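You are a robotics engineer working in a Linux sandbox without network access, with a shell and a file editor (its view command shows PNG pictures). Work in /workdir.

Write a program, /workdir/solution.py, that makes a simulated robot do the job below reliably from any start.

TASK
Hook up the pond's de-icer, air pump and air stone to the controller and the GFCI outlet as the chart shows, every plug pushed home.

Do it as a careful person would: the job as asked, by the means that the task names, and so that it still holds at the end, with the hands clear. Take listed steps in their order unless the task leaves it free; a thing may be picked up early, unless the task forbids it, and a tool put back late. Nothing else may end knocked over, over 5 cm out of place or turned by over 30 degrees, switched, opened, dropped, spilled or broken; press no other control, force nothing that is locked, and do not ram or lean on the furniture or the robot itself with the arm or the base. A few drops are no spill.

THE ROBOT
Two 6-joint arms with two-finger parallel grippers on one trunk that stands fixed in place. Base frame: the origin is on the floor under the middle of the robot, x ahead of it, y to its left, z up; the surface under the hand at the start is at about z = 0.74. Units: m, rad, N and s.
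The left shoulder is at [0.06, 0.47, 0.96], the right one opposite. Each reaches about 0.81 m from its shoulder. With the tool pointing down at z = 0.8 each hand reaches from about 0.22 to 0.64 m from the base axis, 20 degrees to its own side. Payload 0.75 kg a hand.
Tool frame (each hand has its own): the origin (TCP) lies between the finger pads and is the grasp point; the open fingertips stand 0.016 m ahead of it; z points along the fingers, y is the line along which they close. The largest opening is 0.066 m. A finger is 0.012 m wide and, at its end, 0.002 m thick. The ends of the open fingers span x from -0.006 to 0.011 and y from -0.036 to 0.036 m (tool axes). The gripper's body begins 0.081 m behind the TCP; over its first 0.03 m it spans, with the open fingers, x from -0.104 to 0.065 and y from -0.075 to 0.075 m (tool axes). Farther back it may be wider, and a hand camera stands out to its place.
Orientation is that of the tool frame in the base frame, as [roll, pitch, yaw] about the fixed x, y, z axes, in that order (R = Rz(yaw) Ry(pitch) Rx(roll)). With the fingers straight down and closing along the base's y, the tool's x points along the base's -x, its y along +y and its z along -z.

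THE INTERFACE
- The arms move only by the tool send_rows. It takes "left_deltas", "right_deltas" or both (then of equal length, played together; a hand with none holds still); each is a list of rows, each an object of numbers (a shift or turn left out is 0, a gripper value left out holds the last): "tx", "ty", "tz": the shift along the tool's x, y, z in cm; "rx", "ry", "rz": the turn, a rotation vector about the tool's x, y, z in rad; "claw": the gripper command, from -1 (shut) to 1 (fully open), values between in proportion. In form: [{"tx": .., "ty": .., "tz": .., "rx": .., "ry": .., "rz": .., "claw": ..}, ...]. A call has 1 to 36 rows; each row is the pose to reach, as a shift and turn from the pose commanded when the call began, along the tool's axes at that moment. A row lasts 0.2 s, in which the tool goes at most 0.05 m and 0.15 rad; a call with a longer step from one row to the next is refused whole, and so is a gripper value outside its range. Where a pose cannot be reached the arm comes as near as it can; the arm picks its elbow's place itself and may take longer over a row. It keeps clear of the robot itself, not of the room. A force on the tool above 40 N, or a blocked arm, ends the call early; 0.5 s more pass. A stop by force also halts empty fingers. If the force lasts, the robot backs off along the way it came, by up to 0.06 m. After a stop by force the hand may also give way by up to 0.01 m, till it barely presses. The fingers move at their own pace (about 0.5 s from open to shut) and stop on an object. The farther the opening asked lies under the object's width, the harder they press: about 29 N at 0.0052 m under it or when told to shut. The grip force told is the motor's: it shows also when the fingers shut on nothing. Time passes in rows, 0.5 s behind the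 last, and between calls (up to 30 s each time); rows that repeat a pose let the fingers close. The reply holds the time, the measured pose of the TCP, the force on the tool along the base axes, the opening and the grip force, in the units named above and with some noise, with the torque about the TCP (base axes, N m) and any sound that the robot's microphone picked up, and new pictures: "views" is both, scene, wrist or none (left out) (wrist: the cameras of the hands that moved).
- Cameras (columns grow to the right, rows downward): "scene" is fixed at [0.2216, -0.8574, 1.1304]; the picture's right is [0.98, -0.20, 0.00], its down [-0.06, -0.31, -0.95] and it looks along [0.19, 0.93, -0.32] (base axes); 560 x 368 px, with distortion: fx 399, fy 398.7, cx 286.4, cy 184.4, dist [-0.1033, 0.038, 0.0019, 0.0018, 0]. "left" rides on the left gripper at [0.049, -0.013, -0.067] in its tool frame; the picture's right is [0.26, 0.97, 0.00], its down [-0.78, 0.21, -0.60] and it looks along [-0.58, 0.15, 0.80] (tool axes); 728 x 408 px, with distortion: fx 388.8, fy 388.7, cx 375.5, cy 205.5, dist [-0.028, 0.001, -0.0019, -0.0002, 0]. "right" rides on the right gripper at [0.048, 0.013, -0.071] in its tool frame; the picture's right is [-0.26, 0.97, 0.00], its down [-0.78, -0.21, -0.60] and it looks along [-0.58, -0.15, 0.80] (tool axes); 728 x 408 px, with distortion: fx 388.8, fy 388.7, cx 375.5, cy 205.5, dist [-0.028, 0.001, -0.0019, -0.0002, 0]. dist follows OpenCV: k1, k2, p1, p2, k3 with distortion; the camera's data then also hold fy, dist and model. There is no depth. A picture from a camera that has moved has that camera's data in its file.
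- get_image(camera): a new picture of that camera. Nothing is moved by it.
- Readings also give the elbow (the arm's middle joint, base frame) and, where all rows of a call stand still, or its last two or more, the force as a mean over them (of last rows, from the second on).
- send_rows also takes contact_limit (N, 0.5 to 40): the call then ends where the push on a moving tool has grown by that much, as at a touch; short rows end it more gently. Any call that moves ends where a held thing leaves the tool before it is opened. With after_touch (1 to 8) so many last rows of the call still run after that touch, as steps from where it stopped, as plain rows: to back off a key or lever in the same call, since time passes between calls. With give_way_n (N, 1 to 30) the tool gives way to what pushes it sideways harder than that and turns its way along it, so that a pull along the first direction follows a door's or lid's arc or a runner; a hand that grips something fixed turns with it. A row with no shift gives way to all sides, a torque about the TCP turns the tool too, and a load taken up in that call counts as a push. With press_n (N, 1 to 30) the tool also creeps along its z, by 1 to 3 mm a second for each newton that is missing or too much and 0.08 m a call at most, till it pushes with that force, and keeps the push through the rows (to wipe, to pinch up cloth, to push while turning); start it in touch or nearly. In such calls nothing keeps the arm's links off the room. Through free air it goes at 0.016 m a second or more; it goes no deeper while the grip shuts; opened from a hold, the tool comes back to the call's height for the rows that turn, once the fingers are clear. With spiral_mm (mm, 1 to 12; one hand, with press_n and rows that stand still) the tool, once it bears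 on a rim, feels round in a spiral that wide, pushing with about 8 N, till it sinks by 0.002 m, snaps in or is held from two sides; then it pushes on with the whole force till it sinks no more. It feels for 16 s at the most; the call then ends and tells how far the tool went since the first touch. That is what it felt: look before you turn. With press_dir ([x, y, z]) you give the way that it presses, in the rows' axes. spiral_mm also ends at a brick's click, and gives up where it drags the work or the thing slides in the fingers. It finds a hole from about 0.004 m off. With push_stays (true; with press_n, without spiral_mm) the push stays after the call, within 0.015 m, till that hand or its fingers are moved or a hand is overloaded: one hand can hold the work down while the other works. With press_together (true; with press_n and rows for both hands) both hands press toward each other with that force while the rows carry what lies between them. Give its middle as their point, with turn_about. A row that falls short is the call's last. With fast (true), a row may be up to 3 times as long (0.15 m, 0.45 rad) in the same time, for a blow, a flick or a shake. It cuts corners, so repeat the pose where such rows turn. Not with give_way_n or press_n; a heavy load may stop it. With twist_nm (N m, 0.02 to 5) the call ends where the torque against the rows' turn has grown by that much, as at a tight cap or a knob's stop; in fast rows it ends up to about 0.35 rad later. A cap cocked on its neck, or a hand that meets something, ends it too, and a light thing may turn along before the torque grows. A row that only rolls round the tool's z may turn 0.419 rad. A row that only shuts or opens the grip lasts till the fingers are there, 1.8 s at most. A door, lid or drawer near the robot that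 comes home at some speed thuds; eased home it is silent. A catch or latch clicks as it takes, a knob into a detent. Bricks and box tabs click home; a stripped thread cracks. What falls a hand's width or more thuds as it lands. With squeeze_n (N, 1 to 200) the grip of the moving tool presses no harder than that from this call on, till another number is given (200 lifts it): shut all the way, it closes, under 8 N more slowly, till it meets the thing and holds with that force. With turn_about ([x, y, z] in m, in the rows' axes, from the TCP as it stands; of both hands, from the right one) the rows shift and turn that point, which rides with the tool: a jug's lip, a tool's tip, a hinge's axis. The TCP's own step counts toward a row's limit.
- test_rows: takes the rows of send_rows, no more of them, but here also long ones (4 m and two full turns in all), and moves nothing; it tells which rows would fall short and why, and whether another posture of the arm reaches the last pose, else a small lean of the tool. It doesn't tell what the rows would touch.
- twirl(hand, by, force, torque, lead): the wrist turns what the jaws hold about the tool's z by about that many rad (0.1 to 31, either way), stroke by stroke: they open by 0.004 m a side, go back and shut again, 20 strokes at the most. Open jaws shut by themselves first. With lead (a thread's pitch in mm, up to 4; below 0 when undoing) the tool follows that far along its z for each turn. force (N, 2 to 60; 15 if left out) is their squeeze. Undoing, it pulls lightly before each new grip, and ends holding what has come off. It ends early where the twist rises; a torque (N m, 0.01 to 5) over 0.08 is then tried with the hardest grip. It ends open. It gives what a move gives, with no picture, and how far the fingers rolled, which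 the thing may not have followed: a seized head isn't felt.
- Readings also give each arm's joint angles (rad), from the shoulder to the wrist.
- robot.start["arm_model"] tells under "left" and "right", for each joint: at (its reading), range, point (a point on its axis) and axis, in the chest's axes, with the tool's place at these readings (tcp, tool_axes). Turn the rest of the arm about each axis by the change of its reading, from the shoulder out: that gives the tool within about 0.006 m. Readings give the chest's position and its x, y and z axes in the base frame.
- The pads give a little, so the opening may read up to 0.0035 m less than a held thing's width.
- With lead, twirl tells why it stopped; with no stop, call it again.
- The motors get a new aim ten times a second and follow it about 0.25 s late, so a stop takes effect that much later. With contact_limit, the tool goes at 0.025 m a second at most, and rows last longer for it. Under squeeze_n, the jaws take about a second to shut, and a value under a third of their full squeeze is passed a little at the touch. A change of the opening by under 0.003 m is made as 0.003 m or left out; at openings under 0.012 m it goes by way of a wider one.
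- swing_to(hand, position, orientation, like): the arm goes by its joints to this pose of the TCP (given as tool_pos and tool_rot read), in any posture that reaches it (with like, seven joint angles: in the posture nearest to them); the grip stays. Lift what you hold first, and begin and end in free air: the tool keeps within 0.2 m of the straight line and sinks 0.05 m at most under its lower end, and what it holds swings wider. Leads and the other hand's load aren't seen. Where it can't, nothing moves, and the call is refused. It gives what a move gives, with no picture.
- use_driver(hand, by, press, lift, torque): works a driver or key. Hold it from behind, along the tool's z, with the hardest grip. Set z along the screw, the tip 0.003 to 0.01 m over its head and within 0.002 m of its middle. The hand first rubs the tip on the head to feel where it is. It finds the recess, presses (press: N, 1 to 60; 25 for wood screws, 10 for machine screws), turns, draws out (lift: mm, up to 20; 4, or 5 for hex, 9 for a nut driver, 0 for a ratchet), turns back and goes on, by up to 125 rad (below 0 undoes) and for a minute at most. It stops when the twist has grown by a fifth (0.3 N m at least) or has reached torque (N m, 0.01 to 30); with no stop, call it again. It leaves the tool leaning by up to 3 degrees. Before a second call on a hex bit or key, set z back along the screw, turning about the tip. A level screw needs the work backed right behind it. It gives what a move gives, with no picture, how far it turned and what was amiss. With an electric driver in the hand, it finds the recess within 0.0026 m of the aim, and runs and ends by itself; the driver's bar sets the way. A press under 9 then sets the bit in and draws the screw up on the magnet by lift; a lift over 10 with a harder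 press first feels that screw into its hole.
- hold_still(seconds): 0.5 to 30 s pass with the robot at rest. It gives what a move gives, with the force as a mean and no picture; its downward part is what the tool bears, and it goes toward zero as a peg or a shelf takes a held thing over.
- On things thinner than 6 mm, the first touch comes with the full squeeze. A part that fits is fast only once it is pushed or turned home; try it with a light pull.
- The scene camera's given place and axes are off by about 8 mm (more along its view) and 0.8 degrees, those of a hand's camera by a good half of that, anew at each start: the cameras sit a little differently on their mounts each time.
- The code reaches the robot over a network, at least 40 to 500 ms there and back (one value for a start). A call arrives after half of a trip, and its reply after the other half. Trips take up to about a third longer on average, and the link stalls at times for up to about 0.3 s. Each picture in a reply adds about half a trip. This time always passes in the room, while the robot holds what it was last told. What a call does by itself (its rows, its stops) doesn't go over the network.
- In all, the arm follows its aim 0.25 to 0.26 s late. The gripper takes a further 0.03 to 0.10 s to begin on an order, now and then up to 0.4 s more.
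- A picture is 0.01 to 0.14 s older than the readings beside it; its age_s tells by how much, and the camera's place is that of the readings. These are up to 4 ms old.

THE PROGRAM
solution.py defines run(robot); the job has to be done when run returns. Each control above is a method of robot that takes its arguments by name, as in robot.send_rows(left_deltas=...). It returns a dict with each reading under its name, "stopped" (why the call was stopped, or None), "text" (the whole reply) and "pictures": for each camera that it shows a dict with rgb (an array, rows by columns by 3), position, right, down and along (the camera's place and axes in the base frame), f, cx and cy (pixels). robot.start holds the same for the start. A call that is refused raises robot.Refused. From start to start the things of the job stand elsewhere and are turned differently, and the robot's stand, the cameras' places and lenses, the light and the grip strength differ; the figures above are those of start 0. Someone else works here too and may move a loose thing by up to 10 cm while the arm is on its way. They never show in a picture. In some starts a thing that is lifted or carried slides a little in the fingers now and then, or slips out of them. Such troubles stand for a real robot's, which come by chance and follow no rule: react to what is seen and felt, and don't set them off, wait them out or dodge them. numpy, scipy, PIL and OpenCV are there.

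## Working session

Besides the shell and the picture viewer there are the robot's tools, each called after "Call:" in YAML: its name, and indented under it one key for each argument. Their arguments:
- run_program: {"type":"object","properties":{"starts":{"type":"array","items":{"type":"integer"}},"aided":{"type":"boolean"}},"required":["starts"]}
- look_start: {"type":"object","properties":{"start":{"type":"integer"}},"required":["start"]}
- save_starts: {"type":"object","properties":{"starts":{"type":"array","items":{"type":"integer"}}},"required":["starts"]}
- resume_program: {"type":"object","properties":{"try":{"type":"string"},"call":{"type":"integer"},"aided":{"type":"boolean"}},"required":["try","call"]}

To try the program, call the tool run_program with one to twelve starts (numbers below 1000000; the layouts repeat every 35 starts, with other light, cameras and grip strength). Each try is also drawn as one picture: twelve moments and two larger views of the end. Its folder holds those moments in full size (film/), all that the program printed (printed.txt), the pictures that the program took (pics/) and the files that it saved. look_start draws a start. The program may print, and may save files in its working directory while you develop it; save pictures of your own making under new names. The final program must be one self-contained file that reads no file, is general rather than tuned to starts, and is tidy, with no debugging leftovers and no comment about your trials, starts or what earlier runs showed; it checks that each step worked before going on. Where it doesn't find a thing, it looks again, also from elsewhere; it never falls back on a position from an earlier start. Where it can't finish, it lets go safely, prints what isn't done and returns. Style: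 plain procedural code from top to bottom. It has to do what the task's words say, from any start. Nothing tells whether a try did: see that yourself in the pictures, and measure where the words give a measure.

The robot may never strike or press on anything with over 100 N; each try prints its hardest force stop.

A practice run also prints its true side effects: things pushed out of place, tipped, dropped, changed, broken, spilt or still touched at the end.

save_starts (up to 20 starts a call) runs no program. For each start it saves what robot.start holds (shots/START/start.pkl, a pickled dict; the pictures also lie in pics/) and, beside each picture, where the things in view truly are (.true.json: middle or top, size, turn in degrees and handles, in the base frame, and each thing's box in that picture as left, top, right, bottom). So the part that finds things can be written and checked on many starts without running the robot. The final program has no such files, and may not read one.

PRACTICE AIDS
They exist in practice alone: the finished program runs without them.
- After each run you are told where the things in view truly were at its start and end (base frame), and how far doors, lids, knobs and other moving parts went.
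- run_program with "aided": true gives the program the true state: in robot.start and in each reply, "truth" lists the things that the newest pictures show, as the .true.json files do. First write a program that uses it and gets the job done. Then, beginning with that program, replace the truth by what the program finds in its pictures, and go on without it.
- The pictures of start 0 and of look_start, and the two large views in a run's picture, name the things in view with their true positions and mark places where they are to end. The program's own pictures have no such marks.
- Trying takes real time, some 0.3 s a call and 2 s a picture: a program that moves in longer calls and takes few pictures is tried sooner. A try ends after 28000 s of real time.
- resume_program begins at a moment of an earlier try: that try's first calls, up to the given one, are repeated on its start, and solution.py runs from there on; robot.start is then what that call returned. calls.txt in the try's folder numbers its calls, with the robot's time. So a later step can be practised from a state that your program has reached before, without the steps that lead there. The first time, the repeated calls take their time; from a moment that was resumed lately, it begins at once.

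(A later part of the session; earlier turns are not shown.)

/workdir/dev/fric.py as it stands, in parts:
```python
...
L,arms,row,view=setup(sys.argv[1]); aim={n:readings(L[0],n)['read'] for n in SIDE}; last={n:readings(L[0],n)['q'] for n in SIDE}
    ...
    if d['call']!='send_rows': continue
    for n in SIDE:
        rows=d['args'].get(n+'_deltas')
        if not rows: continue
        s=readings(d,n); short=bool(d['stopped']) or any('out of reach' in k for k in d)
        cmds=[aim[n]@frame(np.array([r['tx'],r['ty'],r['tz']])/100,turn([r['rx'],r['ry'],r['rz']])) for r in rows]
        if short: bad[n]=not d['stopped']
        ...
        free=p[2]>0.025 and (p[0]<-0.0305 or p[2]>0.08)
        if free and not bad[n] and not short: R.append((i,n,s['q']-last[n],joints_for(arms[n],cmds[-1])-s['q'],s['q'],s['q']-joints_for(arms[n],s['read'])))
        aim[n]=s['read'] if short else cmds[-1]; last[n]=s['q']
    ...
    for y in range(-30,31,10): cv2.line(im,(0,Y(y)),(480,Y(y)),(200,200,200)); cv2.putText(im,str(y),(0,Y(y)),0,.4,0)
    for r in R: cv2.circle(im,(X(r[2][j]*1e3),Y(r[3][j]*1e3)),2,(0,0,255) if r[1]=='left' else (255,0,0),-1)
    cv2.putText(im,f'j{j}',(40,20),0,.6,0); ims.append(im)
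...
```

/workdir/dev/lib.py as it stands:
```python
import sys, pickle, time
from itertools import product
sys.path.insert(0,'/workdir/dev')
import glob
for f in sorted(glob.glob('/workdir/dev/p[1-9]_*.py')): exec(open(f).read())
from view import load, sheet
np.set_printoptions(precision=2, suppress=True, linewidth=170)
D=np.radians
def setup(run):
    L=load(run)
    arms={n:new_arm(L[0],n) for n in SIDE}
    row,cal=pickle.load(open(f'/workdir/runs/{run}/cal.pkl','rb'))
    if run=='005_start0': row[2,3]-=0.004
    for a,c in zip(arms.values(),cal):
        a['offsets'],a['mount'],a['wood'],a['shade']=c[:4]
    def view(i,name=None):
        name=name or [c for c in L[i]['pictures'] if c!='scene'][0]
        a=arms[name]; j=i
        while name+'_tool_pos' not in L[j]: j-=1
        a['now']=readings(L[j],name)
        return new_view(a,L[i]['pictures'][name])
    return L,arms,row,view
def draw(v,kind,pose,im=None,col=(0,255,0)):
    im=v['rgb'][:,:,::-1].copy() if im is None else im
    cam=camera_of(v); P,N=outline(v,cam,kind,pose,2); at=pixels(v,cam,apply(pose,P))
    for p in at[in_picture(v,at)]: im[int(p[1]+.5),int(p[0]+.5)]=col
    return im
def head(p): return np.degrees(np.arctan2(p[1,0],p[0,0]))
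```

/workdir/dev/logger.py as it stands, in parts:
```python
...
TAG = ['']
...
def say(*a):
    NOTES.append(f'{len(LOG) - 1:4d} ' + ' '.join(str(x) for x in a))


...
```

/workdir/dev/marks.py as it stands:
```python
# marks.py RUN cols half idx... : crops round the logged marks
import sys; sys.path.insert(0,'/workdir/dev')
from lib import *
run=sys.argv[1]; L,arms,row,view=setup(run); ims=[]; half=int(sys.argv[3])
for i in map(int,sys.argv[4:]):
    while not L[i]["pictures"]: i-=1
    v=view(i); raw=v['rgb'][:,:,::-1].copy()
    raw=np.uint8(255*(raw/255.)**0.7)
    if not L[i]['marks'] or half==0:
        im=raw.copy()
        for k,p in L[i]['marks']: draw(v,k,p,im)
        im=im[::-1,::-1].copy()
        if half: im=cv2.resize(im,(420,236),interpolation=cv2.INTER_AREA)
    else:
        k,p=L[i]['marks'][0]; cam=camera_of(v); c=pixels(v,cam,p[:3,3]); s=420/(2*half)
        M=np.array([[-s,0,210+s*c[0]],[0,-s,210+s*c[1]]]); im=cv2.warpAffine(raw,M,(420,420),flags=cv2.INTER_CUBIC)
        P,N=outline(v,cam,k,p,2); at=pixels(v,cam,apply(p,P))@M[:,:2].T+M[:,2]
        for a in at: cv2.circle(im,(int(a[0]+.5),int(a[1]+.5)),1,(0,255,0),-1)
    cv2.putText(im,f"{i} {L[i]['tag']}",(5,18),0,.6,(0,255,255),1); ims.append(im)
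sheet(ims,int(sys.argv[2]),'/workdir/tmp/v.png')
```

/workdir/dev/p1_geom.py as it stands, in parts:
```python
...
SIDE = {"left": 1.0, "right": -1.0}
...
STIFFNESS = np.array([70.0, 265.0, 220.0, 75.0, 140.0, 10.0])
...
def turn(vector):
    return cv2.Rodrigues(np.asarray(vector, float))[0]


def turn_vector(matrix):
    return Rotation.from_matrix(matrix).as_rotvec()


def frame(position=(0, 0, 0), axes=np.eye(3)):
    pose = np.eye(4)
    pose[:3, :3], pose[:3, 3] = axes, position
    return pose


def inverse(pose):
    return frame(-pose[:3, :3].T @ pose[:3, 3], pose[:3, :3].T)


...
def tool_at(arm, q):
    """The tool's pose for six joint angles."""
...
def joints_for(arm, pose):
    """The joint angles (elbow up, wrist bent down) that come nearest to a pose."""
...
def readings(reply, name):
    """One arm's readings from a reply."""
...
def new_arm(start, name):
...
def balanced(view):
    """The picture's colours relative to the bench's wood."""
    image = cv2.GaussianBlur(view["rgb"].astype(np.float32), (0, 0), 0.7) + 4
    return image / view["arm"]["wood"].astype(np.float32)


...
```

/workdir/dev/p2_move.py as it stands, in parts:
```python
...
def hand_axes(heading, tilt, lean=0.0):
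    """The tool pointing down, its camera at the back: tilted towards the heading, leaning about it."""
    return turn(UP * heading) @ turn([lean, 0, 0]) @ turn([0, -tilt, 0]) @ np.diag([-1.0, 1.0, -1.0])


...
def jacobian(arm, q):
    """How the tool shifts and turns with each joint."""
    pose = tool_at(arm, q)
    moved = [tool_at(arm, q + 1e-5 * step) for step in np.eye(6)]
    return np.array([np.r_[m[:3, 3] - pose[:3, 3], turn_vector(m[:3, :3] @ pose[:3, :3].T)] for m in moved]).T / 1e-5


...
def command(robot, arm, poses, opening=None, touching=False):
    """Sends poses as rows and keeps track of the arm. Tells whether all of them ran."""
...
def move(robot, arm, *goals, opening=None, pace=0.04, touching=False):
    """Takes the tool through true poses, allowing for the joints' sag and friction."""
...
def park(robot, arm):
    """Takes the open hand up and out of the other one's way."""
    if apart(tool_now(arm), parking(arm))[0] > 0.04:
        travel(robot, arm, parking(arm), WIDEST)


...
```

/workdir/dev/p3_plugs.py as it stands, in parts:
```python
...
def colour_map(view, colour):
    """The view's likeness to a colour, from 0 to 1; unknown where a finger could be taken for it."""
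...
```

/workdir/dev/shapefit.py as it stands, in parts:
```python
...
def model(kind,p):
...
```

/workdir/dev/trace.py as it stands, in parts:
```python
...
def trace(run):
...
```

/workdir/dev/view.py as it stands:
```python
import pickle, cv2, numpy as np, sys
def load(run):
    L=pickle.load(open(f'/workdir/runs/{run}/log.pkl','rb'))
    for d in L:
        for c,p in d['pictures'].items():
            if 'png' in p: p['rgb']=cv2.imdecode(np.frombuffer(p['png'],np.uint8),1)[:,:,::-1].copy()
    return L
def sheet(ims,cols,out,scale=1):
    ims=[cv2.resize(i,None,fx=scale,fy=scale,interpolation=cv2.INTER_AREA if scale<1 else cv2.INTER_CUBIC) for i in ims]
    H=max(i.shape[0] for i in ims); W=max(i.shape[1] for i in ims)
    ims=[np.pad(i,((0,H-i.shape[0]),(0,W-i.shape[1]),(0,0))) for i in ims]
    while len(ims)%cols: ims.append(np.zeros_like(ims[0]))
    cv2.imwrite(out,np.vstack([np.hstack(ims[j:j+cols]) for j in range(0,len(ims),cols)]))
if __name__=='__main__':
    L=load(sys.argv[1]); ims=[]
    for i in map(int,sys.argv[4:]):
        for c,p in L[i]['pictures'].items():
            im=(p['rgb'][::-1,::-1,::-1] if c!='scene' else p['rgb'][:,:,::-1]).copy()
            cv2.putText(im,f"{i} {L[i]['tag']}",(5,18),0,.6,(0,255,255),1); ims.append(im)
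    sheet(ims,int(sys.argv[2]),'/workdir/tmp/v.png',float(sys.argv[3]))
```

View /workdir/tmp/v.png

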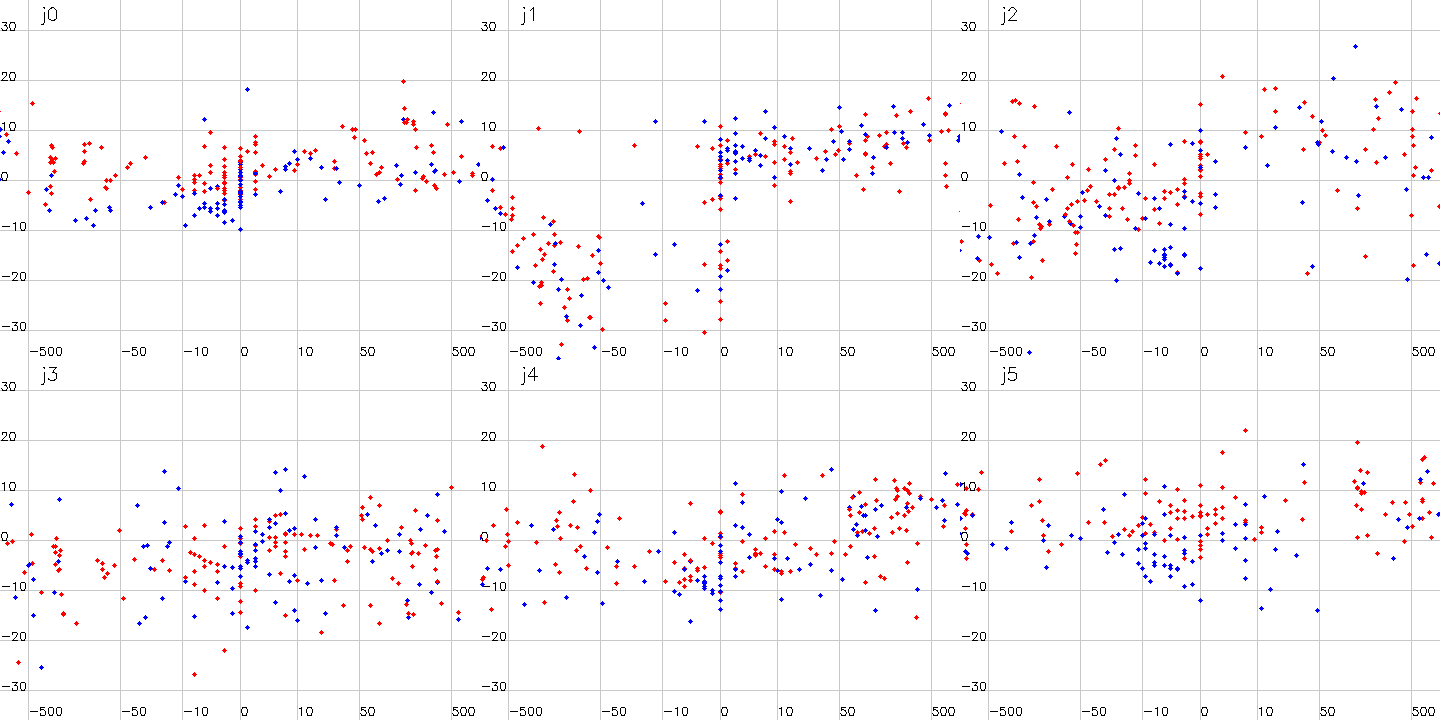

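```bash
cd /workdir && python3 - <<'EOF'
s=open('dev/fric.py').read()
s=s.replace("s['q']-joints_for(arms[n],s['read'])))","s['q']-joints_for(arms[n],s['read']),-jacobian(arms[n],s['q']).T@np.r_[s['force'],d[n+'_ft_torque']]/STIFFNESS))")
s=s.replace("Y(r[3][j]*1e3)","Y(r[6][j]*1e3)")
s+='''
for n in SIDE:
    for r in R:
        if r[1]==n and (120<=r[0]<=128 or 58<=r[0]<=66): print(r[0],'dq',r[2]*1e3,'tau/K',np.round(r[6]*1e3),'lag-tau/K',np.round((r[3]-r[6])*1e3))
'''
open('dev/fric2.py','w').write(s)
EOF
OMP_NUM_THREADS=1 python3 dev/fric2.py 009_start0
```

```text
[0.73 0.78 1.07 1.59 1.22 1.54] [-0.01  0.52 -0.34  0.29 -0.04 -0.92]
120 dq [ -56.   96. -167.   28.   63.  -80.] tau/K [-3. -1. -7. -2. -9.  3.] lag-tau/K [  4.  14. -12.   4.  15.  -4.]
121 dq [ -3.  28. -53.   7.  28. -13.] tau/K [  1.  -3. -10.  -2. -11.   3.] lag-tau/K [-3.  7.  5.  2.  8. -1.]
122 dq [ -7.   1. -12.  -4.   0.  -3.] tau/K [ 2. -3. -6. -1. -5. -2.] lag-tau/K [ -2. -13.  11.  -3.  -5.   2.]
123 dq [ 0. -1.  7.  2. -5. -7.] tau/K [-7.  3.  3. -1.  1.  3.] lag-tau/K [ 4.  3.  7.  3. -4. -2.]
124 dq [ -5.  14. -19.   5.  14.  -4.] tau/K [  3.  -4. -11.  -2. -12.   2.] lag-tau/K [-4. -0. 21.  2.  5.  3.]
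125 dq [ 3. -2. 16. -7. -9. 11.] tau/K [ 0.  2. 11.  3. 14. -3.] lag-tau/K [  3. -32.   7.  -6. -22.   4.]
126 dq [  0.  -9.   0.   7.   5. -11.] tau/K [-4. -6. -1. -2.  4.  1.] lag-tau/K [  4. -22.  -2.   3.  -7.   2.]
127 dq [ 0. -2.  0. -7. -7.  2.] tau/K [-5. -3. -4. -3. -3.  2.] lag-tau/K [ 5. -2. -3.  3. -1.  4.]
128 dq [ -2.   0. -11.  12.   9.   0.] tau/K [  0.  -5. -10.  -2.  -9.   3.] lag-tau/K [-2.  8. -0.  0. 10. -4.]
58 dq [ -66.  117. -214.   85.  100. -126.] tau/K [-2. -1. -4. -0. -5.  3.] lag-tau/K [-4.  6.  1. -2.  1. -3.]
59 dq [-11.  14. -26.  -3.  10. -10.] tau/K [ 10.  -3. -11.  -0. -12.  -0.] lag-tau/K [-11.   6.  12.  -9.   6.   3.]
60 dq [  0.   9. -20.   0.  11.   0.] tau/K [ 3. -2. -8. -1. -9. -1.] lag-tau/K [-2.  2. 16. -2. -3.  2.]
61 dq [ -3.   2.  -1.   9.  -4. -16.] tau/K [  0.  -2.  -8.  -1. -10.  -2.] lag-tau/K [-2.  3. 15. -6. -7. 11.]
```

View /workdir/tmp/v.png

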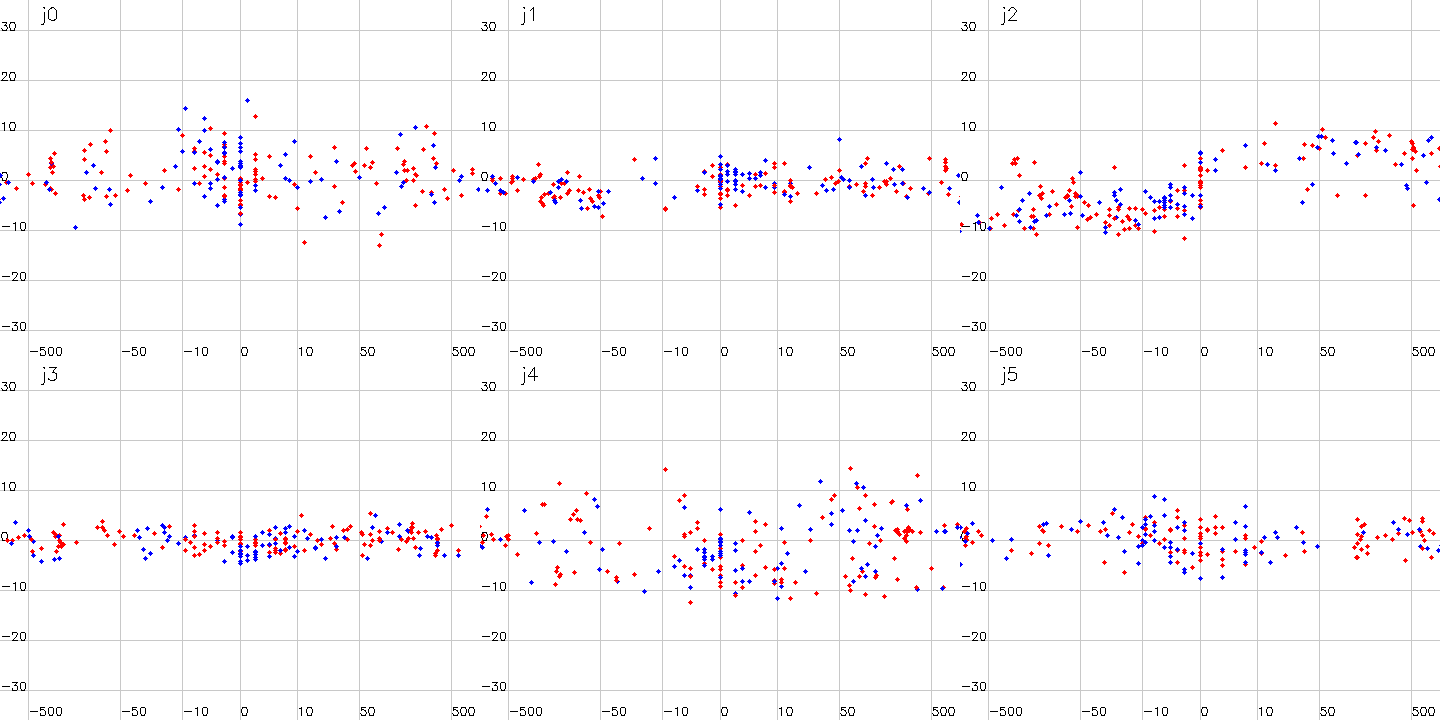

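```bash
cd /workdir && grep -n "spiral\|press_n\|give_way" dev/e*.py | head; cat > dev/e6.py <<'EOF'


def run(robot):
    arms = [new_arm(robot.start, name) for name in SIDE]
    arm = arms[0]
    park(robot, arms[1])
    pose = frame((0.46, 0.06, 0.88), hand_axes(0, 0.35))
    move(robot, arm, pose)
    q0 = joints_for(arm, arm["aim"])
    for j in range(6):
        TAG[0] = f'j{j}'
        for k in [1, 2, 3, 4, 5, 6, 5, 4, 3, 2, 1, 0, -1, -2, -1, 0]:
            command(robot, arm, [tool_at(arm, q0 + np.eye(6)[j] * k * (0.008 if j == 1 else 0.005))])
    TAG[0] = 'creep'
    base = arm["aim"]
    for k in list(range(1, 16)) + [-10, 0] + list(range(2, 20, 2)):
        command(robot, arm, [frame((k / 1000, 0, 0)) @ base])
    TAG[0] = 'still'
    for k in range(4):
        command(robot, arm, [arm["aim"]] * 4)
    TAG[0] = 'body'
    out = []
    for name in SIDE:
        a = arms[name == 'right']
        move(robot, a, frame((0.30, a['side'] * 0.2, 0.85), hand_axes(0, 0)))
        for y in (0.0, 0.2, 0.4, 0.55):
            for heading, tilt in ((0, 0), (0, 20), (90, 0), (90, 20), (-90, 20), (180, 0), (135, 20), (-135, 20)):
                rows = []
                xs = np.arange(0.30, 0.16, -0.005)
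                for x in xs:
                    p = frame((x, a['side'] * y, 0.757), hand_axes(*np.radians([heading, tilt])))
                    step = inverse(a['aim']) @ p
                    rows.append(dict(zip(("tx", "ty", "tz", "rx", "ry", "rz"), map(float, np.r_[100 * step[:3, 3], turn_vector(step[:3, :3])])), claw=-0.2))
                try:
                    r = robot.robot.test_rows(**{name + '_deltas': rows})
                    say(name, y, heading, tilt, r['text'][:330].replace('\n', ' | '))
                except Exception as e:
                    say('refused', e)
        break
EOF
cd dev && cat p1_geom.py p2_move.py e6.py logger.py > ../solution.py
```

```text
(no output)
```

Call:
run_program:
  starts: [0]
  aided: true

```text
start 0: the program ran to its end; ended at 157 s after 161 calls; force stops 0; side effects: none; picture: runs/010_start0/film.png
truly, at the start (base frame, m): red lead middle [0.404, 0.309, 0.744]; red plug middle [0.418, 0.525, 0.749], turned 0.0 degrees; red plug middle [0.416, 0.093, 0.749], turned 180.0 degrees; black lead middle [0.466, 0.3, 0.744]; black plug middle [0.478, 0.487, 0.752], turned -3.0 degrees; black plug middle [0.461, 0.117, 0.749], turned 177.0 degrees; blue hose middle [0.263, -0.134, 0.743]; blue plug middle [0.234, 0.035, 0.747], turned 13.0 degrees; blue plug middle [0.314, -0.299, 0.747], turned -167.0 degrees; yellow lead middle [0.48, -0.218, 0.743]; yellow plug middle [0.475, -0.054, 0.746], turned 3.0 degrees; yellow plug middle [0.491, -0.383, 0.746], turned -177.0 degrees
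truly, at the end (base frame, m): red lead middle [0.404, 0.309, 0.744]; red plug middle [0.418, 0.525, 0.749], turned 0.0 degrees; red plug middle [0.416, 0.093, 0.749], turned 180.0 degrees; black lead middle [0.466, 0.3, 0.744]; black plug middle [0.478, 0.487, 0.752], turned -3.0 degrees; black plug middle [0.461, 0.117, 0.749], turned 177.0 degrees; blue hose middle [0.263, -0.134, 0.743]; blue plug middle [0.234, 0.035, 0.747], turned 13.0 degrees; blue plug middle [0.314, -0.299, 0.747], turned -167.0 degrees; yellow lead middle [0.48, -0.218, 0.743]; yellow plug middle [0.475, -0.054, 0.746], turned 3.0 degrees; yellow plug middle [0.491, -0.383, 0.746], turned -177.0 degrees
```

```bash
cd /workdir && cat > dev/a6.py <<'EOF'
import sys; sys.path.insert(0,'/workdir/dev')
from lib import *
np.set_printoptions(precision=1, suppress=True, linewidth=200, formatter={'float':lambda x:f'{x:5.1f}'})
L=load(sys.argv[1]); n='left'; arm=new_arm(L[0],n); aim=arm['aim']; q0=None; tag=''
for i,d in enumerate(L):
    rows=d['args'].get(n+'_deltas')
    if not rows: continue
    r=rows[-1]; s=readings(d,n)
    aim=aim@frame(np.array([r['tx'],r['ty'],r['tz']])/100,turn([r['rx'],r['ry'],r['rz']]))
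    if d['tag'] in ('','body'): q0=joints_for(arm,aim); p0=aim; continue
    if d['tag']!=tag: tag=d['tag']; print(tag)
    if tag in('j3','j5'): continue
    print('cmd',(joints_for(arm,aim)-q0)*1e3,'ik',(joints_for(arm,s['read'])-q0)*1e3,'tcp',(s['read']-p0)[:3,3]*1e3, 'err',(s['read']-aim)[:3,3]*1e3)
EOF
OMP_NUM_THREADS=1 python3 dev/a6.py 010_start0; cut -c1-260 runs/010_start0/notes.txt
```

```text
j0
cmd [  5.0  -0.0   0.0   0.0  -0.0   0.0] ik [  0.3  -7.4   8.5   2.1   5.0  -3.3] tcp [ -2.0   1.9   1.1] err [  0.1   3.9   1.1]
cmd [ 10.0  -0.0   0.0   0.0  -0.0  -0.0] ik [  5.9  -7.7   8.7  -0.2   1.0  -0.8] tcp [ -3.6  -0.8   1.5] err [  0.6   3.2   1.5]
cmd [ 15.0  -0.0   0.0  -0.0  -0.0   0.0] ik [  9.4  -7.4   8.7   2.6   0.5  -0.6] tcp [ -5.4  -2.5   1.2] err [  0.8   3.4   1.2]
cmd [ 20.0  -0.0   0.0  -0.0  -0.0   0.0] ik [ 17.1  -2.9  -1.0   1.4   8.2   2.0] tcp [ -7.8  -5.9   1.6] err [  0.5   2.0   1.6]
cmd [ 25.0  -0.0   0.0  -0.0  -0.0   0.0] ik [ 20.5  -1.6  -1.7   3.6   8.3  -0.3] tcp [ -9.5  -7.5   1.0] err [  0.9   2.4   1.0]
cmd [ 30.0  -0.0   0.0   0.0  -0.0   0.0] ik [ 30.0   0.4  -5.3  -3.7  10.9   4.0] tcp [-12.2 -10.7   1.3] err [  0.4   1.1   1.3]
cmd [ 25.0  -0.0   0.0  -0.0  -0.0   0.0] ik [ 27.2  -0.7  -3.5   0.8   5.7  -3.3] tcp [-11.4 -10.6   1.3] err [ -1.0  -0.7   1.3]
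cmd [ 20.0  -0.0   0.0   0.0  -0.0   0.0] ik [ 18.5  -0.4  -2.6   2.1   2.4  -5.2] tcp [ -7.8  -7.7   0.9] err [  0.5   0.2   0.9]
cmd [ 15.0   0.0   0.0   0.0  -0.0   0.0] ik [ 13.1   0.2  -4.5   3.1   2.5  -6.4] tcp [ -5.4  -6.0   1.1] err [  0.8  -0.1   1.1]
cmd [ 10.0  -0.0   0.0  -0.0  -0.0   0.0] ik [ 12.6   1.4  -6.1  -0.5   7.9  -2.4] tcp [ -5.0  -4.8   0.9] err [ -0.8  -0.8   0.9]
cmd [  5.0  -0.0   0.0  -0.0  -0.0   0.0] ik [  6.0   1.1  -5.4  -0.2   7.1  -4.0] tcp [ -2.3  -2.2   0.9] err [ -0.2  -0.2   0.9]
cmd [  0.0  -0.0   0.0  -0.0  -0.0   0.0] ik [ -0.7   1.5  -6.1   1.0   5.8  -4.3] tcp [  0.5  -0.0   0.9] err [  0.5  -0.0   0.9]
cmd [ -5.0  -0.0   0.0   0.0  -0.0   0.0] ik [ -4.8   0.5  -4.0   3.1   1.5  -4.0] tcp [  2.0   1.1   0.8] err [ -0.0  -0.9   0.8]
cmd [-10.0  -0.0   0.0  -0.0  -0.0   0.0] ik [ -8.5   2.6  -6.8   1.9   4.1  -3.3] tcp [  3.8   2.7   0.5] err [ -0.3  -1.4   0.5]
cmd [ -5.0  -0.0   0.0  -0.0  -0.0   0.0] ik [ -8.6   3.3  -8.2   1.5   9.2  -3.4] tcp [  3.6   3.4   0.4] err [  1.6   1.4   0.4]
cmd [  0.0  -0.0   0.0  -0.0  -0.0   0.0] ik [ -2.9   1.6  -5.1   1.7   7.2   0.3] tcp [  1.0   1.3   0.4] err [  1.0   1.3   0.4]
j1
cmd [  0.0   8.0   0.0  -0.0  -0.0   0.0] ik [ -2.7   1.5  -2.5   1.0  -2.2  -0.6] tcp [  1.5   0.2   0.0] err [  1.9  -0.4   4.6]
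cmd [  0.0  16.0   0.0  -0.0  -0.0   0.0] ik [ -1.6   4.9   0.8  -3.7  -3.6   5.6] tcp [  1.1   0.9  -2.8] err [  2.0  -0.2   6.4]
cmd [  0.0  24.0   0.0   0.0  -0.0   0.0] ik [ -1.7  14.9   2.4  -3.3  -0.9   4.4] tcp [  0.0   2.4  -9.1] err [  1.4   0.7   4.6]
cmd [  0.0  32.0   0.0  -0.0  -0.0   0.0] ik [ -1.6  29.8   0.5  -1.2   3.0  -2.6] tcp [ -1.3   3.5 -17.2] err [  0.6   1.2   1.1]
cmd [  0.0  40.0   0.0  -0.0  -0.0   0.0] ik [ -1.3  38.3  -3.1   0.3   6.3   0.0] tcp [ -1.9   3.7 -21.1] err [  0.5   0.7   1.7]
cmd [  0.0  48.0   0.0   0.0  -0.0   0.0] ik [ -1.0  42.6  -4.2  -1.6   3.4   1.1] tcp [ -1.5   3.4 -23.0] err [  1.4  -0.2   4.4]
cmd [  0.0  40.0   0.0   0.0  -0.0   0.0] ik [ -1.1  50.5 -11.3   0.9   6.5  -0.1] tcp [ -1.4   2.8 -25.4] err [  1.0  -0.2  -2.6]
cmd [  0.0  32.0   0.0   0.0  -0.0   0.0] ik [ -0.5  49.4  -9.3   0.4   6.0  -1.0] tcp [ -1.8   2.9 -25.4] err [  0.1   0.6  -7.1]
cmd [  0.0  24.0   0.0   0.0  -0.0   0.0] ik [  0.1  49.1 -10.3   1.0  10.4  -0.1] tcp [ -2.4   3.1 -25.1] err [ -1.0   1.4 -11.4]
cmd [  0.0  16.0   0.0   0.0  -0.0   0.0] ik [  1.0  44.6 -11.6   0.7  10.4   1.4] tcp [ -2.2   2.1 -22.1] err [ -1.3   1.0 -12.9]
cmd [  0.0   8.0   0.0   0.0  -0.0   0.0] ik [  0.5  39.7  -9.6   2.5   9.5   0.3] tcp [ -2.2   2.0 -20.0] err [ -1.8   1.4 -15.4]
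cmd [  0.0  -0.0   0.0  -0.0  -0.0   0.0] ik [  1.0  36.0 -14.0   1.4  13.3   1.1] tcp [ -1.6   1.3 -16.5] err [ -1.6   1.3 -16.5]
cmd [  0.0  -8.0   0.0   0.0  -0.0   0.0] ik [  0.5  25.5 -15.2   2.5  15.9  -2.0] tcp [ -1.0   0.8 -10.3] err [ -1.4   1.3 -14.8]
cmd [  0.0 -16.0   0.0   0.0  -0.0   0.0] ik [  0.6  18.5 -15.7   2.8  15.1  -2.0] tcp [ -0.5  -0.0  -6.1] err [ -1.3   0.9 -15.2]
cmd [  0.0  -8.0   0.0   0.0  -0.0   0.0] ik [  1.3  17.2 -14.5   1.1  10.2   0.4] tcp [ -0.2  -0.8  -5.5] err [ -0.6  -0.3 -10.0]
cmd [  0.0  -0.0   0.0   0.0  -0.0   0.0] ik [  1.2  17.2 -15.2   1.2  10.8   0.0] tcp [ -0.1  -0.8  -5.3] err [ -0.1  -0.8  -5.3]
j2
cmd [ -0.0   0.0   5.0   0.0   0.0   0.0] ik [  0.4  16.9  -5.4   0.3   4.6   0.4] tcp [ -0.7   0.6  -8.1] err [  0.2  -0.5  -6.4]
cmd [  0.0  -0.0  10.0   0.0  -0.0   0.0] ik [  0.9  16.0   5.0  -2.0   0.4   2.5] tcp [ -1.9   2.1 -10.7] err [ -0.2  -0.1  -7.4]
cmd [  0.0  -0.0  15.0   0.0  -0.0   0.0] ik [  0.4  15.8   5.1   3.5   5.7  -3.5] tcp [ -3.0   2.7 -11.1] err [ -0.4  -0.5  -6.1]
cmd [  0.0  -0.0  20.0   0.0  -0.0   0.0] ik [  0.8  15.0  15.6   0.5   0.2  -2.9] tcp [ -4.0   4.1 -13.7] err [ -0.5  -0.2  -7.1]
cmd [  0.0  -0.0  25.0   0.0  -0.0   0.0] ik [  0.3  13.0  24.2  -1.3  -5.1  -2.6] tcp [ -4.4   5.3 -15.1] err [ -0.1  -0.1  -6.9]
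cmd [  0.0  -0.0  30.0   0.0  -0.0   0.0] ik [  0.3  13.1  23.8   4.4  -1.6  -5.7] tcp [ -5.5   5.3 -15.4] err [ -0.3  -1.2  -5.6]
cmd [  0.0  -0.0  25.0   0.0  -0.0   0.0] ik [  0.9  12.7  24.6   2.5   0.7  -4.1] tcp [ -5.8   5.8 -15.4] err [ -1.5   0.4  -7.2]
cmd [  0.0  -0.0  20.0   0.0  -0.0   0.0] ik [  0.4  12.7  21.2   4.0   4.4  -6.2] tcp [ -5.6   5.7 -14.5] err [ -2.1   1.4  -7.9]
cmd [  0.0  -0.0  15.0   0.0  -0.0   0.0] ik [  0.0  12.5  18.0   3.6   3.4  -7.2] tcp [ -4.7   5.0 -13.3] err [ -2.1   1.8  -8.3]
cmd [  0.0  -0.0  10.0   0.0  -0.0   0.0] ik [  0.5  14.0  10.3   3.5   7.2  -6.3] tcp [ -4.0   3.9 -11.8] err [ -2.3   1.7  -8.5]
cmd [  0.0  -0.0   5.0   0.0  -0.0   0.0] ik [  0.7  13.2   7.2   2.7   7.4  -4.9] tcp [ -3.4   3.2 -10.3] err [ -2.5   2.1  -8.6]
cmd [  0.0  -0.0   0.0   0.0  -0.0   0.0] ik [  0.3  10.7   5.0   2.9   5.1  -7.5] tcp [ -2.5   2.3  -8.1] err [ -2.5   2.3  -8.1]
cmd [  0.0  -0.0  -5.0   0.0  -0.0   0.0] ik [  0.6  12.2  -3.7   3.0   8.0  -6.3] tcp [ -1.5   0.9  -6.2] err [ -2.3   1.9  -7.8]
cmd [  0.0  -0.0 -10.0   0.0   0.0   0.0] ik [  0.6  13.2 -13.0   3.0  10.4  -5.7] tcp [ -0.2  -0.6  -3.8] err [ -1.9   1.5  -7.1]
cmd [  0.0  -0.0  -5.0   0.0  -0.0   0.0] ik [ -0.2  11.9  -7.6   3.9  -1.3  -5.7] tcp [  0.3  -1.3  -4.5] err [ -0.5  -0.3  -6.1]
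cmd [  0.0  -0.0   0.0   0.0  -0.0   0.0] ik [  0.2  10.6   2.9   0.5  -7.4   1.5] tcp [ -0.5  -0.0  -6.8] err [ -0.5  -0.0  -6.8]
j3
j4
cmd [  0.0   0.0   0.0  -0.0   5.0   0.0] ik [ -0.4   8.5  -2.0  -0.2   7.5  -0.5] tcp [ -0.7   1.6  -4.5] err [ -0.2   0.7  -4.3]
cmd [  0.0   0.0   0.0  -0.0  10.0   0.0] ik [ -0.3   8.0  -1.0  -0.3   7.0  -0.3] tcp [ -0.8   1.7  -4.5] err [  0.2  -0.0  -4.1]
cmd [  0.0   0.0   0.0  -0.0  15.0   0.0] ik [ -0.6   7.6   0.0   0.2  14.9  -0.7] tcp [ -1.7   3.3  -4.9] err [ -0.2   0.7  -4.3]
cmd [  0.0   0.0   0.0  -0.0  20.0   0.0] ik [ -0.6   7.5  -0.1   0.3  15.2  -0.8] tcp [ -1.7   3.3  -4.8] err [  0.3  -0.1  -4.1]
cmd [  0.0   0.0   0.0  -0.0  25.0   0.0] ik [ -0.6   8.1  -1.8   1.0  26.4  -3.5] tcp [ -2.7   4.8  -5.0] err [ -0.2   0.5  -4.1]
cmd [  0.0   0.0   0.0  -0.0  30.0   0.0] ik [ -0.1   7.3  -0.1  -1.1  24.7  -1.7] tcp [ -2.7   4.8  -4.9] err [  0.3  -0.3  -3.9]
cmd [  0.0   0.0   0.0  -0.0  25.0   0.0] ik [ -0.1   7.1  -0.2  -1.0  24.9  -1.8] tcp [ -2.7   4.8  -4.8] err [ -0.2   0.5  -3.9]
cmd [  0.0   0.0   0.0  -0.0  20.0   0.0] ik [ -0.1   7.0  -0.4  -1.0  25.2  -1.9] tcp [ -2.7   4.8  -4.7] err [ -0.7   1.4  -4.0]
cmd [  0.0   0.0   0.0  -0.0  15.0   0.0] ik [  0.0   8.1  -5.3   2.2  25.2  -2.4] tcp [ -2.4   3.5  -3.9] err [ -0.9   0.9  -3.3]
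cmd [  0.0   0.0   0.0  -0.0  10.0   0.0] ik [ -0.4   7.6  -5.1   3.2  24.3  -1.4] tcp [ -2.3   3.4  -3.7] err [ -1.3   1.7  -3.3]
cmd [  0.0   0.0   0.0  -0.0   5.0   0.0] ik [  0.2   7.6  -3.5   2.5   6.5  -1.9] tcp [ -0.9   0.6  -3.6] err [ -0.4  -0.3  -3.4]
cmd [  0.0   0.0   0.0  -0.0  -0.0   0.0] ik [  0.0   7.3  -2.9   2.5   6.2  -1.9] tcp [ -0.9   0.7  -3.6] err [ -0.9   0.7  -3.6]
cmd [  0.0   0.0   0.0  -0.0  -5.0   0.0] ik [  0.2   7.5  -3.6   1.9   7.6  -1.7] tcp [ -0.9   0.8  -3.5] err [ -1.4   1.6  -3.7]
cmd [  0.0   0.0   0.0  -0.0 -10.0   0.0] ik [ -0.1   6.3  -2.5   1.3  -4.4   2.1] tcp [  0.4  -0.9  -2.7] err [ -0.6   0.8  -3.0]
cmd [  0.0   0.0   0.0  -0.0  -5.0   0.0] ik [ -0.5   7.9  -5.6   2.8   6.4  -1.3] tcp [ -0.3   0.4  -3.1] err [ -0.8   1.2  -3.3]
cmd [  0.0   0.0   0.0  -0.0  -0.0   0.0] ik [ -0.5   7.7  -5.8   2.8   6.8  -1.4] tcp [ -0.3   0.4  -2.9] err [ -0.3   0.4  -2.9]
j5
creep
cmd [ -1.5   2.4  -4.5   0.6   1.5  -2.2] ik [  0.9   6.8  -5.2   1.4   7.3  -1.4] tcp [ -0.8   0.1  -2.5] err [ -1.8   0.1  -2.5]
cmd [ -2.9   4.9  -9.0   1.3   3.0  -4.4] ik [ -0.1   6.9 -10.4   2.1  10.5  -4.0] tcp [  0.1  -0.1  -1.0] err [ -1.9  -0.1  -1.0]
cmd [ -4.4   7.3 -13.5   1.9   4.6  -6.7] ik [ -0.9   7.0 -11.4   2.4  11.0  -5.2] tcp [  0.5   0.1  -0.8] err [ -2.5   0.1  -0.8]
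cmd [ -5.9   9.8 -18.0   2.5   6.1  -8.9] ik [ -4.2   7.1 -10.8   2.9   9.5  -8.3] tcp [  1.8   1.2  -1.0] err [ -2.2   1.2  -1.0]
cmd [ -7.3  12.3 -22.6   3.2   7.7 -11.1] ik [ -5.2   6.5 -15.8   2.9  12.3  -8.8] tcp [  2.8   1.0   0.9] err [ -2.2   1.0   0.9]
cmd [ -8.8  14.8 -27.2   3.8   9.3 -13.3] ik [ -6.4   7.6 -20.8   4.4  11.3 -11.6] tcp [  4.0   0.2   1.9] err [ -2.0   0.2   1.9]
cmd [-10.2  17.3 -31.9   4.4  10.9 -15.6] ik [ -8.9   9.9 -26.8   5.4  14.0 -15.5] tcp [  5.5   0.5   2.4] err [ -1.5   0.5   2.4]
cmd [-11.7  19.8 -36.5   5.1  12.5 -17.8] ik [ -9.6  12.2 -32.2   6.1  16.7 -17.2] tcp [  6.2   0.2   2.7] err [ -1.8   0.2   2.7]
cmd [-13.1  22.4 -41.2   5.7  14.2 -20.0] ik [-11.0  12.1 -32.6   6.0  17.5 -16.8] tcp [  6.8   0.8   2.9] err [ -2.2   0.8   2.9]
cmd [-14.6  25.0 -46.0   6.4  15.8 -22.2] ik [-11.7  14.5 -37.7   7.0  19.2 -20.5] tcp [  7.5   0.4   3.1] err [ -2.5   0.4   3.1]
cmd [-16.0  27.5 -50.7   7.0  17.5 -24.4] ik [-12.4  18.5 -42.7   7.6  19.6 -19.8] tcp [  8.3  -0.1   2.4] err [ -2.7  -0.1   2.4]
cmd [-17.4  30.1 -55.5   7.6  19.2 -26.7] ik [-15.5  23.3 -50.7   8.4  22.2 -25.8] tcp [ 10.3   0.2   2.2] err [ -1.7   0.2   2.2]
cmd [-18.9  32.7 -60.4   8.3  20.9 -28.9] ik [-17.2  23.2 -50.6   8.8  21.7 -27.6] tcp [ 11.0   0.8   2.2] err [ -2.0   0.8   2.2]
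cmd [-20.3  35.4 -65.2   8.9  22.6 -31.1] ik [-18.4  29.5 -62.6   9.9  26.8 -30.7] tcp [ 12.5  -0.0   2.3] err [ -1.5  -0.0   2.3]
cmd [-21.7  38.0 -70.1   9.6  24.4 -33.3] ik [-19.8  29.5 -60.8   9.9  24.7 -31.6] tcp [ 13.0   0.6   1.8] err [ -2.0   0.6   1.8]
cmd [ 14.9 -23.6  43.2  -6.3 -14.3  22.3] ik [ 14.2  -1.1  31.6  -1.9  -4.9  17.6] tcp [-10.5   0.5  -9.5] err [ -0.5   0.5  -9.5]
cmd [  0.0   0.0   0.0  -0.0  -0.0   0.0] ik [ -0.4  -2.5  10.2  -1.2  -0.0   0.3] tcp [ -1.3   2.3  -1.9] err [ -1.3   2.3  -1.9]
cmd [ -2.9   4.9  -9.0   1.3   3.0  -4.4] ik [ -1.3  -0.8  -1.8   2.3   5.3  -3.1] tcp [  0.0   0.8   0.7] err [ -2.0   0.8   0.7]
cmd [ -5.9   9.8 -18.0   2.5   6.1  -8.9] ik [ -2.0   0.1  -7.4   2.5   6.9  -5.1] tcp [  1.0   0.2   2.0] err [ -3.0   0.2   2.0]
cmd [ -8.8  14.8 -27.2   3.8   9.3 -13.3] ik [ -4.8   4.2 -12.2   2.0   8.4  -7.7] tcp [  2.7   0.9   1.2] err [ -3.3   0.9   1.2]
cmd [-11.7  19.8 -36.5   5.1  12.5 -17.8] ik [ -7.6   9.4 -23.8   4.8  12.0 -13.4] tcp [  4.8   0.3   1.8] err [ -3.2   0.3   1.8]
cmd [-14.6  25.0 -46.0   6.4  15.8 -22.2] ik [-10.5  14.5 -31.5   5.4  14.2 -15.1] tcp [  6.7   0.5   1.3] err [ -3.3   0.5   1.3]
cmd [-17.4  30.1 -55.5   7.6  19.2 -26.7] ik [-15.0  22.2 -46.0   7.8  18.9 -24.1] tcp [  9.8   0.4   1.4] err [ -2.2   0.4   1.4]
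cmd [-20.3  35.4 -65.2   8.9  22.6 -31.1] ik [-18.2  25.0 -52.2   9.0  21.2 -28.5] tcp [ 11.6   0.9   1.7] err [ -2.4   0.9   1.7]
cmd [-23.1  40.7 -75.1  10.2  26.1 -35.5] ik [-22.2  32.0 -66.2  10.9  26.7 -35.0] tcp [ 14.4   0.9   2.0] err [ -1.6   0.9   2.0]
cmd [-25.9  46.0 -85.0  11.5  29.7 -40.0] ik [-23.3  38.9 -79.4  13.9  33.6 -39.1] tcp [ 15.6  -0.0   2.0] err [ -2.4  -0.0   2.0]
still
cmd [-25.9  46.0 -85.0  11.5  29.7 -40.0] ik [-22.8  39.0 -79.8  12.0  32.9 -37.9] tcp [ 15.8  -0.2   2.2] err [ -2.2  -0.2   2.2]
cmd [-25.9  46.0 -85.0  11.5  29.7 -40.0] ik [-22.9  39.5 -81.1  12.1  33.6 -38.1] tcp [ 15.9  -0.3   2.3] err [ -2.1  -0.3   2.3]
cmd [-25.9  46.0 -85.0  11.5  29.7 -40.0] ik [-23.2  40.0 -82.1  12.2  34.0 -38.6] tcp [ 16.1  -0.3   2.3] err [ -1.9  -0.3   2.3]
cmd [-25.9  46.0 -85.0  11.5  29.7 -40.0] ik [-23.4  40.6 -83.5  12.0  35.3 -37.0] tcp [ 16.3  -0.2   2.4] err [ -1.7  -0.2   2.4]
 129 left 0.0 0 0 left hand would fall short: row 16, 17, 18, 19, 20, 21, 22, 23, 24, 25, 26, 27, 28 (row 16: the arm would meet the robot's body; short by 0.004 m and 0.0 rad; no clear posture reaches the last pose from here)
 129 left 0.0 0 20 left hand would fall short: row 9, 10, 11, 12, 13, 14, 15, 16, 17, 18, 19, 20, 21, 22, 23, 24, 25, 26, 27, 28 (row 9: the arm would meet the robot's body; short by 0.004 m and 0.0 rad; no clear posture reaches the last pose from here)
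 129 left 0.0 90 0 left hand would fall short: row 15, 16, 17, 18, 19, 20, 21, 22, 23, 24, 25, 26, 27, 28 (row 15: the arm would meet the robot's body; short by 0.005 m and 0.0 rad; no clear posture reaches the last pose from here)
 129 left 0.0 90 20 left hand would fall short: row 12, 13, 14, 15, 16, 17, 18, 19, 20, 21, 22, 23, 24, 25, 26, 27, 28 (row 12: the arm would meet the robot's body; short by 0.005 m and 0.0 rad; no clear posture reaches the last pose from here)
 129 left 0.0 -90 20 left hand would fall short: row 12, 13, 14, 15, 16, 17, 18, 19, 20, 21, 22, 23, 24, 25, 26, 27, 28 (row 12: the arm would meet the robot's body; short by 0.005 m and 0.0 rad; no clear posture reaches the last pose from here)
 129 left 0.0 180 0 left hand would fall short: row 1, 2, 3, 4, 5, 6, 7, 8, 9, 10, 11, 12, 13, 14, 15, 16, 17, 18, 19, 20, 21, 22, 23, 24, 25, 26, 27, 28 (row 1: joint 6 at its end (1 is at the shoulder); short by 0.079 m and 1.1 rad; no clear posture reaches 
 129 left 0.0 135 20 left hand would fall short: row 1, 2, 3, 4, 5, 6, 7, 8, 9, 10, 11, 12, 13, 14, 15, 16, 17, 18, 19, 20, 21, 22, 23, 24, 25, 26, 27, 28 (row 1: joint 6 at its end (1 is at the shoulder); short by 0.033 m and 0.349 rad; no clear posture reach
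 129 left 0.0 -135 20 left hand would fall short: row 18, 19, 20, 21, 22, 23, 24, 25, 26, 27, 28 (row 18: the arm would meet the robot's body; short by 0.007 m and 0.0 rad; no clear posture reaches the last pose from here)
 129 left 0.2 0 0 left hand would fall short: row 16, 17, 18, 19, 20, 21, 22, 23, 24, 25, 26, 27, 28 (row 16: the arm would meet the robot's body; short by 0.006 m and 0.0 rad; no clear posture reaches the last pose from here)
 129 left 0.2 0 20 left hand would fall short: row 9, 10, 11, 12, 13, 14, 15, 16, 17, 18, 19, 20, 21, 22, 23, 24, 25, 26, 27, 28 (row 9: the arm would meet the robot's body; short by 0.004 m and 0.0 rad; no clear posture reaches the last pose from here)
 129 left 0.2 90 0 left hand would fall short: row 12, 13, 14, 15, 16, 17, 18, 19, 20, 21, 22, 23, 24, 25, 26, 27, 28 (row 12: the arm would meet the robot's body; short by 0.004 m and 0.0 rad; no clear posture reaches the last pose from here)
 129 left 0.2 90 20 left hand would fall short: row 12, 13, 14, 15, 16, 17, 18, 19, 20, 21, 22, 23, 24, 25, 26, 27, 28 (row 12: the arm would meet the robot's body; short by 0.005 m and 0.0 rad; no clear posture reaches the last pose from here)
 129 left 0.2 -90 20 left hand would fall short: row 12, 13, 14, 15, 16, 17, 18, 19, 20, 21, 22, 23, 24, 25, 26, 27, 28 (row 12: the arm would meet the robot's body; short by 0.005 m and 0.0 rad; no clear posture reaches the last pose from here)
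 129 left 0.2 180 0 left hand would fall short: row 1, 2, 3, 4, 5, 6, 7, 8, 9, 10, 11, 12, 13, 14, 15, 16, 17, 18, 19, 20, 21, 22, 23, 24, 25, 26, 27, 28 (row 1: joint 6 at its end (1 is at the shoulder); short by 0.027 m and 0.908 rad; no clear posture reache
 129 left 0.2 135 20 left hand would fall short: row 1, 2, 3, 4, 5, 6, 7, 8, 9, 10, 11, 12, 13, 14, 15, 16, 17, 18, 19, 20, 21, 22, 23, 24, 25, 26, 27, 28 (row 1: joint 6 at its end (1 is at the shoulder); short by 0.005 m and 0.14 rad; no clear posture reache
 129 left 0.2 -135 20 left hand would fall short: row 18, 19, 20, 21, 22, 23, 24, 25, 26, 27, 28 (row 18: the arm would meet the robot's body; short by 0.007 m and 0.0 rad; no clear posture reaches the last pose from here)
 129 left 0.4 0 0 left hand would fall short: row 15, 16, 17, 18, 19, 20, 21, 22, 23, 24, 25, 26, 27, 28 (row 15: the arm would meet the robot's body; short by 0.003 m and 0.0 rad; no clear posture reaches the last pose from here)
 129 left 0.4 0 20 left hand would fall short: row 9, 10, 11, 12, 13, 14, 15, 16, 17, 18, 19, 20, 21, 22, 23, 24, 25, 26, 27, 28 (row 9: the arm would meet the robot's body; short by 0.004 m and 0.0 rad; no clear posture reaches the last pose from here)
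 129 left 0.4 90 0 left hand would fall short: row 12, 13, 14, 15, 16, 17, 18, 19, 20, 21, 22, 23, 24, 25, 26, 27, 28 (row 12: the arm would meet the robot's body; short by 0.005 m and 0.0 rad; no clear posture reaches the last pose from here)
 129 left 0.4 90 20 left hand would fall short: row 12, 13, 14, 15, 16, 17, 18, 19, 20, 21, 22, 23, 24, 25, 26, 27, 28 (row 12: the arm would meet the robot's body; short by 0.005 m and 0.0 rad; no clear posture reaches the last pose from here)
 129 left 0.4 -90 20 left hand would fall short: row 12, 13, 14, 15, 16, 17, 18, 19, 20, 21, 22, 23, 24, 25, 26, 27, 28 (row 12: the arm would meet the robot's body; short by 0.005 m and 0.0 rad; no clear posture reaches the last pose from here)
 129 left 0.4 180 0 left hand would fall short: row 1, 2, 3, 4, 5, 6, 7, 8, 9, 10, 11, 12, 13, 14, 15, 16, 17, 18, 19, 20, 21, 22, 23, 24, 25, 26, 27, 28 (row 1: joint 6 at its end (1 is at the shoulder); short by 0.027 m and 0.401 rad; no clear posture reache
 129 left 0.4 135 20 left hand would fall short: row 18, 19, 20, 21, 22, 23, 24, 25, 26, 27, 28 (row 18: the arm would meet the robot's body; short by 0.007 m and 0.0 rad; no clear posture reaches the last pose from here)
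 129 left 0.4 -135 20 left hand would fall short: row 18, 19, 20, 21, 22, 23, 24, 25, 26, 27, 28 (row 18: the arm would meet the robot's body; short by 0.007 m and 0.0 rad; no clear posture reaches the last pose from here)
 129 left 0.55 0 0 left hand would fall short: row 15, 16, 17, 18, 19, 20, 21, 22, 23, 24, 25, 26, 27, 28 (row 15: the arm would meet the robot's body; short by 0.005 m and 0.0 rad; no clear posture reaches the last pose from here)
 129 left 0.55 0 20 left hand would fall short: row 1, 2, 3, 4, 5, 9, 10, 11, 12, 13, 14, 15, 16, 17, 18, 19, 20, 21, 22, 23, 24, 25, 26, 27, 28 (row 1: the arm can't take that pose from this posture; short by 0.072 m and 0.07 rad; no clear posture reaches the
 129 left 0.55 90 0 left hand would fall short: row 12, 13, 14, 15, 16, 17, 18, 19, 20, 21, 22, 23, 24, 25, 26, 27, 28 (row 12: the arm would meet the robot's body; short by 0.005 m and 0.0 rad; no clear posture reaches the last pose from here)
 129 left 0.55 90 20 left hand would fall short: row 12, 13, 14, 15, 16, 17, 18, 19, 20, 21, 22, 23, 24, 25, 26, 27, 28 (row 12: the arm would meet the robot's body; short by 0.005 m and 0.0 rad; no clear posture reaches the last pose from here)
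 129 left 0.55 -90 20 left hand would fall short: row 12, 13, 14, 15, 16, 17, 18, 19, 20, 21, 22, 23, 24, 25, 26, 27, 28 (row 12: the arm would meet the robot's body; short by 0.005 m and 0.0 rad; no clear posture reaches the last pose from here)
 129 left 0.55 180 0 left hand would fall short: row 8, 9, 10, 11, 12, 13, 14, 15, 16, 17, 18, 19, 20, 21, 22, 23, 24, 25, 26, 27, 28 (row 8: the arm would meet the robot's body; short by 0.006 m and 0.0 rad; no clear posture reaches the last pose from here)
 129 left 0.55 135 20 left hand would fall short: row 18, 19, 20, 21, 22, 23, 24, 25, 26, 27, 28 (row 18: the arm would meet the robot's body; short by 0.007 m and 0.0 rad; no clear posture reaches the last pose from here)
 129 left 0.55 -135 20 left hand would fall short: row 18, 19, 20, 21, 22, 23, 24, 25, 26, 27, 28 (row 18: the arm would meet the robot's body; short by 0.007 m and 0.0 rad; no clear posture reaches the last pose from here)
 129 cpu 1
```

```bash
cd /workdir
cat > dev/t_black.py <<'EOF'
import sys; sys.path.insert(0,'/workdir/dev')
from lib import *
ims=[]
for run,ids in (('009_start0',[89,91,110,311,116,119]),):
    L,arms,row,view=setup(run)
    for i in ids:
        v=view(i); im=balanced(v); r,g,b=im[...,0],im[...,1],im[...,2]
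        l=np.log(im.mean(2)); c=np.log(b/r)
        parts=[v['rgb'][:,:,::-1].astype(np.float32)/255,-l/2,c*2+.25,colour_map(v,'black')]
        for p in parts:
            p=np.nan_to_num(p); p=np.uint8(np.clip(p,0,1)*255)
            if p.ndim==2: p=cv2.cvtColor(p,cv2.COLOR_GRAY2BGR)
            ims.append(p[::-1,::-1][60:400,170:560].copy())
        print(arms['left']['wood'])
sheet(ims,4,'/workdir/tmp/v.png',0.8)
EOF
OMP_NUM_THREADS=1 python3 dev/t_black.py
```

```text
[136. 120.  96.]
[136. 120.  96.]
[136. 120.  96.]
[136. 120.  96.]
[136. 120.  96.]
[136. 120.  96.]
```

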